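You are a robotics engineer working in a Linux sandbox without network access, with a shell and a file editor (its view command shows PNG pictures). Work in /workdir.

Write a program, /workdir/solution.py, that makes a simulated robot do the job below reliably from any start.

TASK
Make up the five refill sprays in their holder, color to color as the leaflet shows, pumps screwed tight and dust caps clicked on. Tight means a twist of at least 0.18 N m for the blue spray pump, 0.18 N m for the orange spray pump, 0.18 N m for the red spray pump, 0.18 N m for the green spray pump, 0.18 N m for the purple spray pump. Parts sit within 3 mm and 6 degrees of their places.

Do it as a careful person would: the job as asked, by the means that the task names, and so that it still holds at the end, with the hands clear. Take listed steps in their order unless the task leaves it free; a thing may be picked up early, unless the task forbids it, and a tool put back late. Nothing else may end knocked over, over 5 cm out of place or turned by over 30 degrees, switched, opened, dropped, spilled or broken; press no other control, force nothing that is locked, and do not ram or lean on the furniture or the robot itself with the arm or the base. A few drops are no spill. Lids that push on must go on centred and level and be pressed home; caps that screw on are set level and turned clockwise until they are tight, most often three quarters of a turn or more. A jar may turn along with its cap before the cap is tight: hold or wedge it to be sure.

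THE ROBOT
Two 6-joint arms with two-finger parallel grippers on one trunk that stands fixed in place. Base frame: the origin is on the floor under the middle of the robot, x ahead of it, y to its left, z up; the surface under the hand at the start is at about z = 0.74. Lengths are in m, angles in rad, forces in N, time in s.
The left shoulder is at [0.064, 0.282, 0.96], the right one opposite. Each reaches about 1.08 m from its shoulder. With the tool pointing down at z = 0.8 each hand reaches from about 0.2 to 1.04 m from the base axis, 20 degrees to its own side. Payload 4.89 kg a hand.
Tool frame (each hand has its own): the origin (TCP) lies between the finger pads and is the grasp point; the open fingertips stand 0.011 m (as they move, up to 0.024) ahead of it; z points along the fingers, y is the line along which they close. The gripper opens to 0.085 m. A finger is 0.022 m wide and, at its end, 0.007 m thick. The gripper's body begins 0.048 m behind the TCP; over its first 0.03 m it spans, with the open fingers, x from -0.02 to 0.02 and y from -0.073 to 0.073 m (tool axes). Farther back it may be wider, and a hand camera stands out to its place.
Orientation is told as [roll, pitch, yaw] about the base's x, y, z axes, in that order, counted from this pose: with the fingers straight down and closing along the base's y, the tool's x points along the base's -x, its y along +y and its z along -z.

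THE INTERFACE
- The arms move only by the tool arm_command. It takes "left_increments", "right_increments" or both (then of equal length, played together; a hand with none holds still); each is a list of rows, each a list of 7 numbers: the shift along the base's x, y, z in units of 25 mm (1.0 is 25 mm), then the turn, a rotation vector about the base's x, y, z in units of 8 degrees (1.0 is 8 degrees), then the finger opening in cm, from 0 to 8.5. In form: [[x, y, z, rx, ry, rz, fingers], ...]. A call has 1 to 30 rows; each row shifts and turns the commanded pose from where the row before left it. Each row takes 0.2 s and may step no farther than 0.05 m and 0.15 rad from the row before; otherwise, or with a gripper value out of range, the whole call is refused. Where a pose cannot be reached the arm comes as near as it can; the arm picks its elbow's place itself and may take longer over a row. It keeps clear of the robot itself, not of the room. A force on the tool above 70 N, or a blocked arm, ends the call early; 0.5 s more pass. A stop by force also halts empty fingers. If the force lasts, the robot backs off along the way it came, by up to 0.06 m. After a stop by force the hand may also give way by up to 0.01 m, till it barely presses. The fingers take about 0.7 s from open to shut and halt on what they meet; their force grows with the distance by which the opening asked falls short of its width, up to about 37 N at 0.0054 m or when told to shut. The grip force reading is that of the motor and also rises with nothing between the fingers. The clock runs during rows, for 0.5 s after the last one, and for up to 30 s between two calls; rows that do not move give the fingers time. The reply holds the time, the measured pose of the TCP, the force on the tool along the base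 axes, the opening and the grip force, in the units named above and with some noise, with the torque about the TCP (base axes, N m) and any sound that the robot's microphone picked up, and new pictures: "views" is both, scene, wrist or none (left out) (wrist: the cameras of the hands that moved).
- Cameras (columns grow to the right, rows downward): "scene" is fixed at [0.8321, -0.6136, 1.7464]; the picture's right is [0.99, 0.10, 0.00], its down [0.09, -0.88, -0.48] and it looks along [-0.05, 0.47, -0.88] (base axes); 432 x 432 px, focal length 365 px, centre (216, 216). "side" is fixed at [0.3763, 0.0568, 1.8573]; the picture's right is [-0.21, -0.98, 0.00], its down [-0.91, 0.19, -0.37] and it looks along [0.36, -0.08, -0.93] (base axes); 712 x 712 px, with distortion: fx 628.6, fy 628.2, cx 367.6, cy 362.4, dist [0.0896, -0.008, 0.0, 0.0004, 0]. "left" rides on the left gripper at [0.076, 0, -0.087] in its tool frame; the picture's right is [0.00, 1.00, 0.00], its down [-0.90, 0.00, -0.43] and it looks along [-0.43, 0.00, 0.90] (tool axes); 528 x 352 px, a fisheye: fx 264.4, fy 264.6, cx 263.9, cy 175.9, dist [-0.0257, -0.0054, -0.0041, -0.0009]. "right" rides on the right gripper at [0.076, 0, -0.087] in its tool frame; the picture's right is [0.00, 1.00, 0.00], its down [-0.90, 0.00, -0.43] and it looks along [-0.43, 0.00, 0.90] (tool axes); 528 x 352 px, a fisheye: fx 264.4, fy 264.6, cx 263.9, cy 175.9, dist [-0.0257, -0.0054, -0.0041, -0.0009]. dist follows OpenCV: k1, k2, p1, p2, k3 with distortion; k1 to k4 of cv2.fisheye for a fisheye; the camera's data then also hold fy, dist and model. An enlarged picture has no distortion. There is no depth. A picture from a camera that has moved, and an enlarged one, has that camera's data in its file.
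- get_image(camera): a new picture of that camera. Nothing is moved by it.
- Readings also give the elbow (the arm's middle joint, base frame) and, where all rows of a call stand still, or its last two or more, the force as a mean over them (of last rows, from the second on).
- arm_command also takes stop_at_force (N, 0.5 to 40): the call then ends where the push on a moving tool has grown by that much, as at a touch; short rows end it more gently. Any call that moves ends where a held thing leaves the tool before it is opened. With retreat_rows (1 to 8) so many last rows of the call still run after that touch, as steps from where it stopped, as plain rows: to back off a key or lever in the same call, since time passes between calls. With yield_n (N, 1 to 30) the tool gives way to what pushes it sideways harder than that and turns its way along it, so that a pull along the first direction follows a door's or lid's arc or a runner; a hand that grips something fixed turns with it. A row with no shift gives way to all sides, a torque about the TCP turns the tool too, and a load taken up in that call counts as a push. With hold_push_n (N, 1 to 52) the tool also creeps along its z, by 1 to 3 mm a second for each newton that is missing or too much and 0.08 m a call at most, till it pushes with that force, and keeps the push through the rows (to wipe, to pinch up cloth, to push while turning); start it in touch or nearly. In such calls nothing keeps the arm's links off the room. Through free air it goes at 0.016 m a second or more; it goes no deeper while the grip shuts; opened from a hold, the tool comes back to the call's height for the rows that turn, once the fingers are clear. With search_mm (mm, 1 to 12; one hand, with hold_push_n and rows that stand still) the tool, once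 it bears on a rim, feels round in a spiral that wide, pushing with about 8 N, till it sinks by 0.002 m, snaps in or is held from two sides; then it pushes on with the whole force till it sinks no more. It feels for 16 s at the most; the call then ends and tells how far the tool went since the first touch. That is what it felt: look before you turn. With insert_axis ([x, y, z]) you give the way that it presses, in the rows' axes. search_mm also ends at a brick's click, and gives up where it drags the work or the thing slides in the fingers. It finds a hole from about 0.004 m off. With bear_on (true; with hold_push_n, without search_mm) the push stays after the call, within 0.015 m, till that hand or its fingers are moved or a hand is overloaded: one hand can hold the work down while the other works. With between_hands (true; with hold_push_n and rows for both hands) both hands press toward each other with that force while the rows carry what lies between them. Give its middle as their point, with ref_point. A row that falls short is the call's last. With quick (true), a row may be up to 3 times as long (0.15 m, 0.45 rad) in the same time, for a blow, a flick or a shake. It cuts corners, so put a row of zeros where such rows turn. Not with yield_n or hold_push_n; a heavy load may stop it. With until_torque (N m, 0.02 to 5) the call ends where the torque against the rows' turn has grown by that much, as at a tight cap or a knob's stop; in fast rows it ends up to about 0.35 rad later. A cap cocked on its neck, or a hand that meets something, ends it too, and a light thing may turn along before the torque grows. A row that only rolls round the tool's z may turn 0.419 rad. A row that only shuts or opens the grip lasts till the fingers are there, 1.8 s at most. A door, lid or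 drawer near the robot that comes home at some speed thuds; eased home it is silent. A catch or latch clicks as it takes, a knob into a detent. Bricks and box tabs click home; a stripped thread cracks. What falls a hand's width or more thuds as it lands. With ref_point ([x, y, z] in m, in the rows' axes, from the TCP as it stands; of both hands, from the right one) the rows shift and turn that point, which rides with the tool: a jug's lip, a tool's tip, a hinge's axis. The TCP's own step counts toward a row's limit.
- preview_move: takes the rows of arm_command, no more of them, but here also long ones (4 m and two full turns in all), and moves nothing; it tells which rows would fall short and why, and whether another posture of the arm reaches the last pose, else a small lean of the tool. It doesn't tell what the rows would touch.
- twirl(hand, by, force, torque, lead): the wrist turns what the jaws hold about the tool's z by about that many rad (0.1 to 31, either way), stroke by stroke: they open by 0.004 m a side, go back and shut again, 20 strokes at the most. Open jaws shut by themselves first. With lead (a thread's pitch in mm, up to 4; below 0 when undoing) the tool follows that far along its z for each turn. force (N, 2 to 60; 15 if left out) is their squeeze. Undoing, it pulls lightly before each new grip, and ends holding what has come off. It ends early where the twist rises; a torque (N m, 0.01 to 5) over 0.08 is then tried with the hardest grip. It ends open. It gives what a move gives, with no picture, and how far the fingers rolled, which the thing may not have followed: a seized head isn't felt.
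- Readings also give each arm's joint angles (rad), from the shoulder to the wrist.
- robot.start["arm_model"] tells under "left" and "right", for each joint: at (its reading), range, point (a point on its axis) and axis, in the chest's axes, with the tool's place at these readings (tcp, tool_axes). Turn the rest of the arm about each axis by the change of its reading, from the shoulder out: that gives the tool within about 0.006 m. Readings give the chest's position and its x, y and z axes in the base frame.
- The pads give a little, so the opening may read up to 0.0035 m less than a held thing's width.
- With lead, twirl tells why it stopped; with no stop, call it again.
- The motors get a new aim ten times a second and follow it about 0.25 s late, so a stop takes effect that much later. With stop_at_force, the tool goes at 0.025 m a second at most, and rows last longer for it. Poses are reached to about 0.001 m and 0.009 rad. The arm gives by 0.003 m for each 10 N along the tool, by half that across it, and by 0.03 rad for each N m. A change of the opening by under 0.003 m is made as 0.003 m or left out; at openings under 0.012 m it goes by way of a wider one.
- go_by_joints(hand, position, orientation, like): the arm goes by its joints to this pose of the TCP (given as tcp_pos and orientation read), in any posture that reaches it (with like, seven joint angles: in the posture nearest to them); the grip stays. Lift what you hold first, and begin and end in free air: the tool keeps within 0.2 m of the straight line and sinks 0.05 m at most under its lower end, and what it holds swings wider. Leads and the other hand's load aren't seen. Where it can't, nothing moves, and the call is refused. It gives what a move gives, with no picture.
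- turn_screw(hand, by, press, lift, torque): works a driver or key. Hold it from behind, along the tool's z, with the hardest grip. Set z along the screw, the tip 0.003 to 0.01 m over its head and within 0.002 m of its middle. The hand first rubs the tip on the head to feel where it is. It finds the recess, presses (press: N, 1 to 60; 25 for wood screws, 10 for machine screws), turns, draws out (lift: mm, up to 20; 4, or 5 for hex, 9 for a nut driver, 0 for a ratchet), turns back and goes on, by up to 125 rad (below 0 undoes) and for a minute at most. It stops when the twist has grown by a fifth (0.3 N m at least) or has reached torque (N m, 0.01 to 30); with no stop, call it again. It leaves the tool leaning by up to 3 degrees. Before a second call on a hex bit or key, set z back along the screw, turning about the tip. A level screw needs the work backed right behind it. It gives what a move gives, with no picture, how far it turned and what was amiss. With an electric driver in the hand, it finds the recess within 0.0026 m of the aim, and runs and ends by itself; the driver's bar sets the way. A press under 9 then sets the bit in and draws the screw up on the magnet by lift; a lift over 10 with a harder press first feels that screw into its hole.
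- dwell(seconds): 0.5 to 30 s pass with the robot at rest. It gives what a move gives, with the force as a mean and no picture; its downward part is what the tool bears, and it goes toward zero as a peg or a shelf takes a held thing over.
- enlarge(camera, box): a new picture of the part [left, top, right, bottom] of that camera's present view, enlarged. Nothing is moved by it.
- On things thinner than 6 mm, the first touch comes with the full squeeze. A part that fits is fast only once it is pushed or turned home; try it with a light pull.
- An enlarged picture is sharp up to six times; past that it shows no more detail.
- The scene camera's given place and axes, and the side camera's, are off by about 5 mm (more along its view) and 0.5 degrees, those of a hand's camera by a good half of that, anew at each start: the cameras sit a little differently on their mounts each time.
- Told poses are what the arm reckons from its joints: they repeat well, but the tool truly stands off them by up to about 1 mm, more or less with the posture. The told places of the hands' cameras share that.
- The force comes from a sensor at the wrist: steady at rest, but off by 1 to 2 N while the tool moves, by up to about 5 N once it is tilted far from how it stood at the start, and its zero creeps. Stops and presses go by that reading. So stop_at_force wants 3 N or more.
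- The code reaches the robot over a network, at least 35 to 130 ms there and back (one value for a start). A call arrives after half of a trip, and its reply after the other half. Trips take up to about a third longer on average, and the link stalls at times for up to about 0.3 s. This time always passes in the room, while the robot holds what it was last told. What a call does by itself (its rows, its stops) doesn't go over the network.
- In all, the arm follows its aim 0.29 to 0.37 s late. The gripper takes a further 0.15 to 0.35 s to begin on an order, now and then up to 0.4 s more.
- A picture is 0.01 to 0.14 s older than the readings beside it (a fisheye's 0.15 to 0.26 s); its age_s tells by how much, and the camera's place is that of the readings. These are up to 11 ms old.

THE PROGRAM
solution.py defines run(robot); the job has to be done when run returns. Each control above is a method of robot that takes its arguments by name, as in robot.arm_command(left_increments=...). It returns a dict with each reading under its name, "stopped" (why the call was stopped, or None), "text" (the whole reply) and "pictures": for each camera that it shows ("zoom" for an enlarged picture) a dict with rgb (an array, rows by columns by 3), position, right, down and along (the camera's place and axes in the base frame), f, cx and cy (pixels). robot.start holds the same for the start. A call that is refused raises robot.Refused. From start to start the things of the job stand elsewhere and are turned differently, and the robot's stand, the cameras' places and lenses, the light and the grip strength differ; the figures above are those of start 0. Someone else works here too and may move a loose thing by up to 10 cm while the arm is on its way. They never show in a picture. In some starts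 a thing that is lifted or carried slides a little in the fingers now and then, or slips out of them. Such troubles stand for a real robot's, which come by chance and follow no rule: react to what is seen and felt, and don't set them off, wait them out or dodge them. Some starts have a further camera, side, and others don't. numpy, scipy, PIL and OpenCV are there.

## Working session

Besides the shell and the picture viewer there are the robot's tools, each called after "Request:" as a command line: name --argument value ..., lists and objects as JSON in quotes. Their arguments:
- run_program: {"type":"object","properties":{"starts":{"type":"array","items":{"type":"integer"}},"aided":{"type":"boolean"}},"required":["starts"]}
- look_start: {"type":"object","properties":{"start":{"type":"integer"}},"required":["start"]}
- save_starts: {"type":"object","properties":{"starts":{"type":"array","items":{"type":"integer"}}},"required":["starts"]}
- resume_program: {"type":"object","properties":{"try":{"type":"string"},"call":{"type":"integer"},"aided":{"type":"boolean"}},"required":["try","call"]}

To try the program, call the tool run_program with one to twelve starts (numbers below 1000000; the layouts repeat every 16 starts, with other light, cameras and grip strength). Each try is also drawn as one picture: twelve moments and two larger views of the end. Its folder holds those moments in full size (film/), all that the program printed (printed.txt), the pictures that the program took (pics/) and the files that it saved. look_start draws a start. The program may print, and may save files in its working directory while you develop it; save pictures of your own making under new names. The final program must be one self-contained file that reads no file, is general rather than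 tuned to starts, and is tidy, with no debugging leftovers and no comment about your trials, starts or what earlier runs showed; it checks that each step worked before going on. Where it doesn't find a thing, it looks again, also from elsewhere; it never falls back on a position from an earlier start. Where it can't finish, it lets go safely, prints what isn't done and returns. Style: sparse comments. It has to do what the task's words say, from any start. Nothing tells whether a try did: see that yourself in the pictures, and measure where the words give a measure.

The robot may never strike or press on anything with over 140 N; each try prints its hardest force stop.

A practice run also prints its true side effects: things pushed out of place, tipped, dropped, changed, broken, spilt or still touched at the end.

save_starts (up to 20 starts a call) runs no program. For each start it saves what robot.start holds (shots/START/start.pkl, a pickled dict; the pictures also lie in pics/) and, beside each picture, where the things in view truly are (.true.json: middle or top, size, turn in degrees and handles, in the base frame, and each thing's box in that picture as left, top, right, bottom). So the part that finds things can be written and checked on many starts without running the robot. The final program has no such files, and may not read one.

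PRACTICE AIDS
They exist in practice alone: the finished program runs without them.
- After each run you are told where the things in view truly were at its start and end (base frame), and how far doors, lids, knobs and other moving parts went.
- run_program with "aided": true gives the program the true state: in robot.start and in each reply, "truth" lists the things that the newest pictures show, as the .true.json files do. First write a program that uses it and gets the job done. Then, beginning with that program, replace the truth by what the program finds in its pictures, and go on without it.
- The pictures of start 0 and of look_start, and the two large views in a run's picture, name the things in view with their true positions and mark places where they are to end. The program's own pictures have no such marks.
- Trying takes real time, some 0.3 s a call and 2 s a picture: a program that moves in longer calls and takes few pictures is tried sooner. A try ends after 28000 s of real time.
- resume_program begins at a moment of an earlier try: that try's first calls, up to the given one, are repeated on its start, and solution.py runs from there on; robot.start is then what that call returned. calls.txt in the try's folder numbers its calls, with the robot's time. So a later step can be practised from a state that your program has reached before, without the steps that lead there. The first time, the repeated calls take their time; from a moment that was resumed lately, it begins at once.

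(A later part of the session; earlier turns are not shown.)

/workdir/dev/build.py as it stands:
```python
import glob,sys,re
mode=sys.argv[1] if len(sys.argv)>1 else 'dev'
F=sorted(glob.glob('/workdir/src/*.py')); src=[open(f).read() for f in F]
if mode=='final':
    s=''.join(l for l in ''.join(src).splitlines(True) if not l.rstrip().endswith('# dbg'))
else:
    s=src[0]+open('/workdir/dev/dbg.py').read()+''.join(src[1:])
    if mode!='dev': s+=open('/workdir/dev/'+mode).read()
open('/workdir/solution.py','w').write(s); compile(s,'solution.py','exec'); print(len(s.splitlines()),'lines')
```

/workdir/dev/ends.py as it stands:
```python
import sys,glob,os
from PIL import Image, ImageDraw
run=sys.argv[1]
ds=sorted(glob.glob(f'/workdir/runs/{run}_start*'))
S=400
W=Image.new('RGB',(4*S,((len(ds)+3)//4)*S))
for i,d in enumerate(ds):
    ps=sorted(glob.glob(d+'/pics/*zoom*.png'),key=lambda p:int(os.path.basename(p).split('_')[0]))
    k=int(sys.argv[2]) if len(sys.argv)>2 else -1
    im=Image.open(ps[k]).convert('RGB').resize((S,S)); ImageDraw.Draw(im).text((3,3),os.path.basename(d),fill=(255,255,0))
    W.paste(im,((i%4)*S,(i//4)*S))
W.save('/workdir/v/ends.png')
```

Request:
run_program --starts '[3008,3010,3018,3019,3020,3021,3022,3023]'

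```text
start 3008: the program ran to its end; ended at 2351 s after 874 calls; force stops 0; side effects: none; picture: runs/023_start3008/film.png
truly, at the start (base frame, m): bottle holder middle [0.732, -0.066, 0.76], turned 55.0 degrees; blue refill bottle middle [0.824, 0.477, 0.789], turned -152.0 degrees; blue refill pod middle [0.695, 0.252, 0.762], turned 13.0 degrees; orange refill bottle middle [0.644, 0.481, 0.789], turned 174.0 degrees; orange refill pod middle [0.854, 0.348, 0.762], turned 101.0 degrees; red refill bottle middle [0.807, -0.536, 0.789], turned 108.0 degrees; red refill pod middle [0.698, 0.435, 0.758], turned -115.0 degrees; green refill bottle middle [0.493, 0.37, 0.789], turned -19.0 degrees; green refill pod middle [0.698, -0.388, 0.762], turned 47.0 degrees; purple refill bottle middle [1.036, -0.293, 0.789], turned 174.0 degrees; purple refill pod middle [0.694, -0.32, 0.762], turned -90.0 degrees; blue spray pump middle [0.939, 0.326, 0.756], turned -153.0 degrees; blue dust cap middle [0.796, 0.159, 0.754], turned -92.0 degrees; orange spray pump middle [0.637, 0.18, 0.769], turned 65.0 degrees; orange dust cap middle [0.547, 0.095, 0.754], turned 28.0 degrees; red spray pump middle [0.78, 0.289, 0.759], turned -124.0 degrees
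truly, at the end (base frame, m): bottle holder middle [0.732, -0.066, 0.76], turned 55.0 degrees; blue refill bottle middle [0.647, -0.173, 0.799], turned -125.0 degrees; blue refill pod middle [0.647, -0.173, 0.838], turned -98.0 degrees; orange refill bottle middle [0.687, -0.117, 0.799], turned 56.0 degrees; orange refill pod middle [0.686, -0.118, 0.838], turned 65.0 degrees; red refill bottle middle [0.726, -0.06, 0.799], turned 145.0 degrees; red refill pod middle [0.726, -0.061, 0.838], turned -159.0 degrees; green refill bottle middle [0.765, -0.005, 0.799], turned -124.0 degrees; green refill pod middle [0.765, -0.006, 0.838], turned 71.0 degrees; purple refill bottle middle [0.804, 0.05, 0.799], turned -35.0 degrees; purple refill pod middle [0.804, 0.049, 0.838], turned -67.0 degrees; blue spray pump middle [0.647, -0.173, 0.829], turned 60.0 degrees; blue dust cap middle [0.647, -0.173, 0.874], turned -120.0 degrees; orange spray pump middle [0.687, -0.117, 0.829], turned 44.0 degrees; orange dust cap middle [0.687, -0.117, 0.874], turned 11.0 degrees; red spray pump middle [0.726, -0.06, 0.829], turned -46.0 degrees
practice drop of the purple bottle
practice drop of the blue pod
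the fingers did not close on the purple pump as they should
the purple pump is not where it was
practice drop of the orange pump
practice drop of the blue pump
practice drop of the purple cap
All five sprays are made up.

start 3010: the program ran to its end; ended at 2256 s after 810 calls; force stops 0; side effects: none; picture: runs/023_start3010/film.png
truly, at the start (base frame, m): bottle holder middle [0.801, 0.0, 0.76], turned -92.0 degrees; blue refill bottle middle [0.874, 0.312, 0.793], turned -65.0 degrees; blue refill pod middle [0.744, 0.34, 0.762], turned -90.0 degrees; orange refill bottle middle [0.876, 0.508, 0.789], turned 63.0 degrees; orange refill pod middle [0.704, 0.348, 0.762], turned 14.0 degrees; red refill bottle middle [0.694, -0.053, 0.789], turned 86.0 degrees; red refill pod middle [0.729, 0.512, 0.758], turned -154.0 degrees; green refill bottle middle [0.607, 0.117, 0.789], turned -173.0 degrees; green refill pod middle [0.744, -0.37, 0.762], turned -90.0 degrees; purple refill bottle middle [0.657, -0.161, 0.789], turned 178.0 degrees; purple refill pod middle [0.744, -0.27, 0.762], turned -90.0 degrees; blue spray pump middle [1.049, 0.282, 0.755], turned 138.0 degrees; blue dust cap middle [0.59, 0.199, 0.754], turned -80.0 degrees; orange spray pump middle [0.684, 0.046, 0.756], turned -69.0 degrees; orange dust cap middle [0.6, 0.464, 0.754], turned 77.0 degrees; red spray pump middle [0.81, 0.34, 0.805], turned -90.0 degrees
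truly, at the end (base frame, m): bottle holder middle [0.801, 0.0, 0.76], turned -92.0 degrees; blue refill bottle middle [0.814, 0.135, 0.799], turned -90.0 degrees; blue refill pod middle [0.813, 0.135, 0.838], turned -102.0 degrees; orange refill bottle middle [0.811, 0.067, 0.799], turned -1.0 degrees; orange refill pod middle [0.811, 0.067, 0.838], turned 39.0 degrees; red refill bottle middle [0.808, -0.001, 0.799], turned -1.0 degrees; red refill pod middle [0.808, -0.001, 0.838], turned 148.0 degrees; green refill bottle middle [0.806, -0.069, 0.799], turned 86.0 degrees; green refill pod middle [0.806, -0.068, 0.838], turned -68.0 degrees; purple refill bottle middle [0.804, -0.137, 0.799], turned 89.0 degrees; purple refill pod middle [0.804, -0.137, 0.838], turned -71.0 degrees; blue spray pump middle [0.814, 0.135, 0.829], turned 44.0 degrees; blue dust cap middle [0.814, 0.135, 0.874], turned -88.0 degrees; orange spray pump middle [0.811, 0.067, 0.829], turned 178.0 degrees; orange dust cap middle [0.811, 0.067, 0.874], turned 38.0 degrees; red spray pump middle [0.808, -0.001, 0.829], turned -145.0 degrees
practice drop of the blue bottle
practice drop of the orange pod
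practice drop of the red pod
practice drop of the green pod
the green cap is not where it was
All five sprays are made up.

start 3018: the program ran to its end; ended at 2570 s after 975 calls; force stops 0; side effects: none; picture: runs/023_start3018/film.png
truly, at the start (base frame, m): bottle holder middle [0.797, -0.02, 0.76], turned 60.0 degrees; blue refill bottle middle [0.881, 0.544, 0.789], turned 140.0 degrees; blue refill pod middle [0.827, 0.382, 0.762], turned 166.0 degrees; orange refill bottle middle [0.801, 0.195, 0.789], turned -162.0 degrees; orange refill pod middle [0.905, 0.319, 0.762], turned -70.0 degrees; red refill bottle middle [0.889, -0.503, 0.789], turned -104.0 degrees; red refill pod middle [0.767, 0.489, 0.758], turned 84.0 degrees; green refill bottle middle [1.126, 0.333, 0.789], turned 177.0 degrees; green refill pod middle [0.794, -0.37, 0.762], turned -90.0 degrees; purple refill bottle middle [1.028, -0.358, 0.789], turned 103.0 degrees; purple refill pod middle [0.794, -0.27, 0.762], turned -90.0 degrees; blue spray pump middle [0.948, 0.415, 0.76], turned -163.0 degrees; blue dust cap middle [0.958, 0.121, 0.754], turned -24.0 degrees; orange spray pump middle [0.57, 0.272, 0.755], turned 157.0 degrees; orange dust cap middle [1.011, 0.312, 0.754], turned 29.0 degrees; red spray pump middle [0.86, 0.34, 0.805], turned -90.0 degrees
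truly, at the end (base frame, m): bottle holder middle [0.797, -0.02, 0.76], turned 60.0 degrees; blue refill bottle middle [0.72, -0.133, 0.799], turned 150.0 degrees; blue refill pod middle [0.721, -0.133, 0.838], turned -24.0 degrees; orange refill bottle middle [0.755, -0.075, 0.799], turned -120.0 degrees; orange refill pod middle [0.755, -0.075, 0.838], turned 136.0 degrees; red refill bottle middle [0.79, -0.016, 0.799], turned -29.0 degrees; red refill pod middle [0.791, -0.015, 0.838], turned 103.0 degrees; green refill bottle middle [0.824, 0.043, 0.799], turned -120.0 degrees; green refill pod middle [0.824, 0.043, 0.838], turned -148.0 degrees; purple refill bottle middle [0.859, 0.101, 0.799], turned -120.0 degrees; purple refill pod middle [0.858, 0.101, 0.838], turned -87.0 degrees; blue spray pump middle [0.72, -0.133, 0.829], turned -58.0 degrees; blue dust cap middle [0.72, -0.133, 0.874], turned -55.0 degrees; orange spray pump middle [0.755, -0.075, 0.829], turned 30.0 degrees; orange dust cap middle [0.755, -0.075, 0.874], turned 6.0 degrees; red spray pump middle [0.79, -0.016, 0.829], turned -108.0 degrees
practice drop of the purple bottle
practice drop of the green bottle
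practice drop of the red pod
the orange pod is not where it was
practice drop of the blue pod
practice drop of the green cap
All five sprays are made up.

start 3019: the program ran to its end; ended at 2002 s after 759 calls; force stops 0; side effects: none; picture: runs/023_start3019/film.png
truly, at the start (base frame, m): bottle holder middle [0.8, 0.019, 0.76], turned -88.0 degrees; blue refill bottle middle [0.647, 0.499, 0.789], turned -71.0 degrees; blue refill pod middle [0.744, 0.34, 0.762], turned -90.0 degrees; orange refill bottle middle [0.895, 0.376, 0.793], turned -49.0 degrees; orange refill pod middle [0.677, 0.124, 0.758], turned 170.0 degrees; red refill bottle middle [0.516, -0.107, 0.789], turned -107.0 degrees; red refill pod middle [0.508, 0.116, 0.758], turned -52.0 degrees; green refill bottle middle [1.03, 0.392, 0.789], turned -65.0 degrees; green refill pod middle [0.757, -0.338, 0.762], turned -96.0 degrees; purple refill bottle middle [0.695, 0.059, 0.789], turned 3.0 degrees; purple refill pod middle [0.744, -0.27, 0.762], turned -90.0 degrees; blue spray pump middle [0.92, 0.308, 0.759], turned 166.0 degrees; blue dust cap middle [0.901, 0.187, 0.754], turned 54.0 degrees; orange spray pump middle [0.812, 0.484, 0.756], turned 120.0 degrees; orange dust cap middle [0.862, 0.49, 0.754], turned -150.0 degrees; red spray pump middle [0.764, 0.285, 0.759], turned 11.0 degrees
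truly, at the end (base frame, m): bottle holder middle [0.8, 0.019, 0.76], turned -88.0 degrees; blue refill bottle middle [0.802, 0.155, 0.799], turned 94.0 degrees; blue refill pod middle [0.802, 0.155, 0.838], turned -104.0 degrees; orange refill bottle middle [0.805, 0.088, 0.799], turned 3.0 degrees; orange refill pod middle [0.806, 0.088, 0.838], turned 172.0 degrees; red refill bottle middle [0.807, 0.019, 0.799], turned -176.0 degrees; red refill pod middle [0.807, 0.019, 0.838], turned -44.0 degrees; green refill bottle middle [0.81, -0.049, 0.799], turned -176.0 degrees; green refill pod middle [0.81, -0.048, 0.838], turned -73.0 degrees; purple refill bottle middle [0.813, -0.117, 0.799], turned -86.0 degrees; purple refill pod middle [0.814, -0.117, 0.838], turned -76.0 degrees; blue spray pump middle [0.802, 0.155, 0.829], turned 63.0 degrees; blue dust cap middle [0.802, 0.155, 0.874], turned 50.0 degrees; orange spray pump middle [0.805, 0.088, 0.829], turned 170.0 degrees; orange dust cap middle [0.805, 0.088, 0.874], turned 175.0 degrees; red spray pump middle [0.807, 0.019, 0.829], turned 164.0 degrees
practice drop of the blue bottle
practice drop of the red pump
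practice drop of the red cap
All five sprays are made up.

start 3020: the program ran to its end; ended at 2352 s after 926 calls; force stops 0; side effects: none; picture: runs/023_start3020/film.png
truly, at the start (base frame, m): bottle holder middle [0.795, 0.052, 0.76], turned 153.0 degrees; blue refill bottle middle [0.94, 0.318, 0.793], turned -90.0 degrees; blue refill pod middle [0.794, 0.39, 0.762], turned -90.0 degrees; orange refill bottle middle [0.88, 0.576, 0.789], turned -90.0 degrees; orange refill pod middle [0.754, 0.342, 0.762], turned -33.0 degrees; red refill bottle middle [0.704, -0.113, 0.789], turned 61.0 degrees; red refill pod middle [0.772, 0.232, 0.758], turned 45.0 degrees; green refill bottle middle [1.061, 0.333, 0.789], turned 136.0 degrees; green refill pod middle [0.811, -0.285, 0.762], turned -164.0 degrees; purple refill bottle middle [0.946, -0.24, 0.793], turned -176.0 degrees; purple refill pod middle [0.794, -0.22, 0.762], turned -90.0 degrees; blue spray pump middle [0.974, 0.538, 0.755], turned 91.0 degrees; blue dust cap middle [0.652, 0.473, 0.754], turned -120.0 degrees; orange spray pump middle [0.897, 0.236, 0.755], turned -112.0 degrees; orange dust cap middle [0.714, 0.238, 0.754], turned -92.0 degrees; red spray pump middle [0.879, 0.382, 0.759], turned 10.0 degrees
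truly, at the end (base frame, m): bottle holder middle [0.795, 0.052, 0.76], turned 153.0 degrees; blue refill bottle middle [0.912, -0.017, 0.799], turned -117.0 degrees; blue refill pod middle [0.913, -0.017, 0.838], turned -118.0 degrees; orange refill bottle middle [0.852, 0.014, 0.799], turned -117.0 degrees; orange refill pod middle [0.852, 0.014, 0.838], turned -56.0 degrees; red refill bottle middle [0.791, 0.045, 0.799], turned 64.0 degrees; red refill pod middle [0.791, 0.045, 0.838], turned 34.0 degrees; green refill bottle middle [0.731, 0.075, 0.799], turned 155.0 degrees; green refill pod middle [0.731, 0.075, 0.838], turned 166.0 degrees; purple refill bottle middle [0.669, 0.106, 0.799], turned 154.0 degrees; purple refill pod middle [0.669, 0.105, 0.838], turned -62.0 degrees; blue spray pump middle [0.912, -0.017, 0.829], turned -158.0 degrees; blue dust cap middle [0.912, -0.017, 0.874], turned -147.0 degrees; orange spray pump middle [0.852, 0.014, 0.829], turned 12.0 degrees; orange dust cap middle [0.852, 0.014, 0.874], turned -18.0 degrees; red spray pump middle [0.791, 0.045, 0.829], turned 65.0 degrees
practice drop of the red bottle
practice drop of the green pod
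practice drop of the orange pump
practice drop of the purple pump
practice drop of the orange cap
All five sprays are made up.

start 3021: the program ran to its end; ended at 2456 s after 919 calls; force stops 0; side effects: none; picture: runs/023_start3021/film.png
truly, at the start (base frame, m): bottle holder middle [0.74, 0.05, 0.76], turned -91.0 degrees; blue refill bottle middle [0.856, 0.159, 0.789], turned 84.0 degrees; blue refill pod middle [0.695, 0.4, 0.762], turned -102.0 degrees; orange refill bottle middle [0.746, 0.571, 0.789], turned 37.0 degrees; orange refill pod middle [0.499, 0.178, 0.758], turned 131.0 degrees; red refill bottle middle [0.92, -0.226, 0.789], turned 6.0 degrees; red refill pod middle [0.821, 0.408, 0.762], turned -30.0 degrees; green refill bottle middle [0.966, 0.312, 0.789], turned 117.0 degrees; green refill pod middle [0.694, -0.32, 0.762], turned -90.0 degrees; purple refill bottle middle [0.846, -0.085, 0.789], turned 15.0 degrees; purple refill pod middle [0.721, -0.271, 0.762], turned 104.0 degrees; blue spray pump middle [0.855, 0.223, 0.765], turned -6.0 degrees; blue dust cap middle [0.649, 0.148, 0.754], turned 112.0 degrees; orange spray pump middle [0.581, 0.228, 0.756], turned 96.0 degrees; orange dust cap middle [0.448, 0.423, 0.754], turned -3.0 degrees; red spray pump middle [0.777, 0.367, 0.76], turned -128.0 degrees
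truly, at the end (base frame, m): bottle holder middle [0.74, 0.05, 0.76], turned -91.0 degrees; blue refill bottle middle [0.75, 0.186, 0.799], turned 91.0 degrees; blue refill pod middle [0.75, 0.186, 0.838], turned -121.0 degrees; orange refill bottle middle [0.749, 0.118, 0.799], turned 180.0 degrees; orange refill pod middle [0.749, 0.117, 0.838], turned 118.0 degrees; red refill bottle middle [0.748, 0.05, 0.799], turned 90.0 degrees; red refill pod middle [0.748, 0.05, 0.838], turned 179.0 degrees; green refill bottle middle [0.747, -0.018, 0.799], turned 1.0 degrees; green refill pod middle [0.746, -0.018, 0.838], turned -68.0 degrees; purple refill bottle middle [0.746, -0.086, 0.799], turned 91.0 degrees; purple refill pod middle [0.746, -0.086, 0.838], turned 115.0 degrees; blue spray pump middle [0.75, 0.186, 0.829], turned 69.0 degrees; blue dust cap middle [0.75, 0.186, 0.874], turned 6.0 degrees; orange spray pump middle [0.749, 0.118, 0.829], turned 164.0 degrees; orange dust cap middle [0.749, 0.118, 0.874], turned -33.0 degrees; red spray pump middle [0.748, 0.05, 0.829], turned 178.0 degrees
practice drop of the orange bottle
practice drop of the green bottle
practice drop of the red pod
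practice drop of the green pump
the part has slipped out of the right hand
practice drop of the blue cap
All five sprays are made up.

start 3022: the program ran to its end; ended at 2241 s after 837 calls; force stops 0; side effects: none; picture: runs/023_start3022/film.png
truly, at the start (base frame, m): bottle holder middle [0.779, -0.033, 0.76], turned -87.0 degrees; blue refill bottle middle [0.615, 0.072, 0.789], turned -74.0 degrees; blue refill pod middle [0.751, 0.321, 0.762], turned -96.0 degrees; orange refill bottle middle [0.786, 0.465, 0.789], turned 102.0 degrees; orange refill pod middle [0.897, 0.037, 0.758], turned -85.0 degrees; red refill bottle middle [0.886, -0.328, 0.793], turned -71.0 degrees; red refill pod middle [0.694, 0.298, 0.762], turned 111.0 degrees; green refill bottle middle [0.491, 0.341, 0.789], turned 155.0 degrees; green refill pod middle [0.744, -0.42, 0.762], turned -90.0 degrees; purple refill bottle middle [0.586, -0.127, 0.789], turned -46.0 degrees; purple refill pod middle [0.777, -0.363, 0.762], turned -25.0 degrees; blue spray pump middle [0.898, 0.392, 0.76], turned -75.0 degrees; blue dust cap middle [0.883, 0.244, 0.758], turned 108.0 degrees; orange spray pump middle [0.949, 0.25, 0.755], turned -39.0 degrees; orange dust cap middle [0.965, 0.362, 0.754], turned -141.0 degrees; red spray pump middle [0.759, 0.362, 0.76], turned -58.0 degrees
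truly, at the end (base frame, m): bottle holder middle [0.779, -0.033, 0.76], turned -87.0 degrees; blue refill bottle middle [0.779, 0.103, 0.799], turned -86.0 degrees; blue refill pod middle [0.78, 0.103, 0.838], turned -121.0 degrees; orange refill bottle middle [0.783, 0.035, 0.799], turned 4.0 degrees; orange refill pod middle [0.783, 0.035, 0.838], turned -86.0 degrees; red refill bottle middle [0.787, -0.033, 0.799], turned 5.0 degrees; red refill pod middle [0.788, -0.033, 0.838], turned 93.0 degrees; green refill bottle middle [0.79, -0.101, 0.799], turned 94.0 degrees; green refill pod middle [0.791, -0.102, 0.838], turned -56.0 degrees; purple refill bottle middle [0.795, -0.169, 0.799], turned 3.0 degrees; purple refill pod middle [0.795, -0.169, 0.838], turned -11.0 degrees; blue spray pump middle [0.779, 0.103, 0.829], turned -168.0 degrees; blue dust cap middle [0.779, 0.103, 0.874], turned -99.0 degrees; orange spray pump middle [0.783, 0.035, 0.829], turned -132.0 degrees; orange dust cap middle [0.783, 0.035, 0.874], turned -172.0 degrees; red spray pump middle [0.787, -0.033, 0.829], turned -171.0 degrees
practice drop of the red bottle
practice drop of the green bottle
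practice drop of the blue cap
practice drop of the green cap
All five sprays are made up.

start 3023: the program ran to its end; ended at 2075 s after 774 calls; force stops 0; side effects: none; picture: runs/023_start3023/film.png
truly, at the start (base frame, m): bottle holder middle [0.832, 0.047, 0.76], turned -93.0 degrees; blue refill bottle middle [0.953, 0.161, 0.789], turned -38.0 degrees; blue refill pod middle [0.794, 0.39, 0.762], turned -90.0 degrees; orange refill bottle middle [1.07, 0.551, 0.789], turned -35.0 degrees; orange refill pod middle [0.657, 0.147, 0.758], turned 68.0 degrees; red refill bottle middle [0.94, -0.32, 0.793], turned -90.0 degrees; red refill pod middle [0.726, 0.32, 0.762], turned -52.0 degrees; green refill bottle middle [1.076, 0.436, 0.789], turned 34.0 degrees; green refill pod middle [0.791, -0.283, 0.762], turned 99.0 degrees; purple refill bottle middle [1.019, -0.406, 0.789], turned 58.0 degrees; purple refill pod middle [0.794, -0.22, 0.762], turned -90.0 degrees; blue spray pump middle [0.634, 0.208, 0.756], turned 26.0 degrees; blue dust cap middle [0.708, 0.124, 0.754], turned 87.0 degrees; orange spray pump middle [0.707, 0.034, 0.756], turned -102.0 degrees; orange dust cap middle [0.744, 0.197, 0.754], turned -77.0 degrees; red spray pump middle [0.86, 0.39, 0.805], turned -90.0 degrees
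truly, at the end (base frame, m): bottle holder middle [0.832, 0.047, 0.76], turned -93.0 degrees; blue refill bottle middle [0.846, 0.182, 0.799], turned -93.0 degrees; blue refill pod middle [0.845, 0.182, 0.838], turned -110.0 degrees; orange refill bottle middle [0.843, 0.114, 0.799], turned 179.0 degrees; orange refill pod middle [0.843, 0.115, 0.838], turned 66.0 degrees; red refill bottle middle [0.84, 0.046, 0.799], turned -92.0 degrees; red refill pod middle [0.841, 0.046, 0.838], turned -72.0 degrees; green refill bottle middle [0.838, -0.022, 0.799], turned 88.0 degrees; green refill pod middle [0.838, -0.022, 0.838], turned 118.0 degrees; purple refill bottle middle [0.834, -0.09, 0.799], turned -2.0 degrees; purple refill pod middle [0.833, -0.09, 0.838], turned -126.0 degrees; blue spray pump middle [0.846, 0.182, 0.829], turned -117.0 degrees; blue dust cap middle [0.846, 0.182, 0.874], turned 88.0 degrees; orange spray pump middle [0.843, 0.114, 0.829], turned -168.0 degrees; orange dust cap middle [0.843, 0.114, 0.874], turned -81.0 degrees; red spray pump middle [0.84, 0.046, 0.829], turned -132.0 degrees
practice drop of the blue bottle
practice drop of the red bottle
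practice drop of the purple pod
the blue pump is not where it was
All five sprays are made up.
```

```bash
cd /workdir && export OMP_NUM_THREADS=1 OPENBLAS_NUM_THREADS=1 && python dev/build.py final && wc solution.py && grep -n dbg solution.py; awk 'length>120' solution.py; python -m py_compile solution.py && echo ok; grep -n "open(\|truth\|start [0-9]\|trial\|imwrite\|savez\|pickle" solution.py
```

```text
2167 lines
  2167  12865 105192 solution.py
ok
```

```bash
cd /workdir && python dev/ends.py 023; ls; ls v | head
```

```text
__pycache__
dev
pics
runs
shots
solution.py
src
start0
v
a.png
b.png
c.png
ends.png
```

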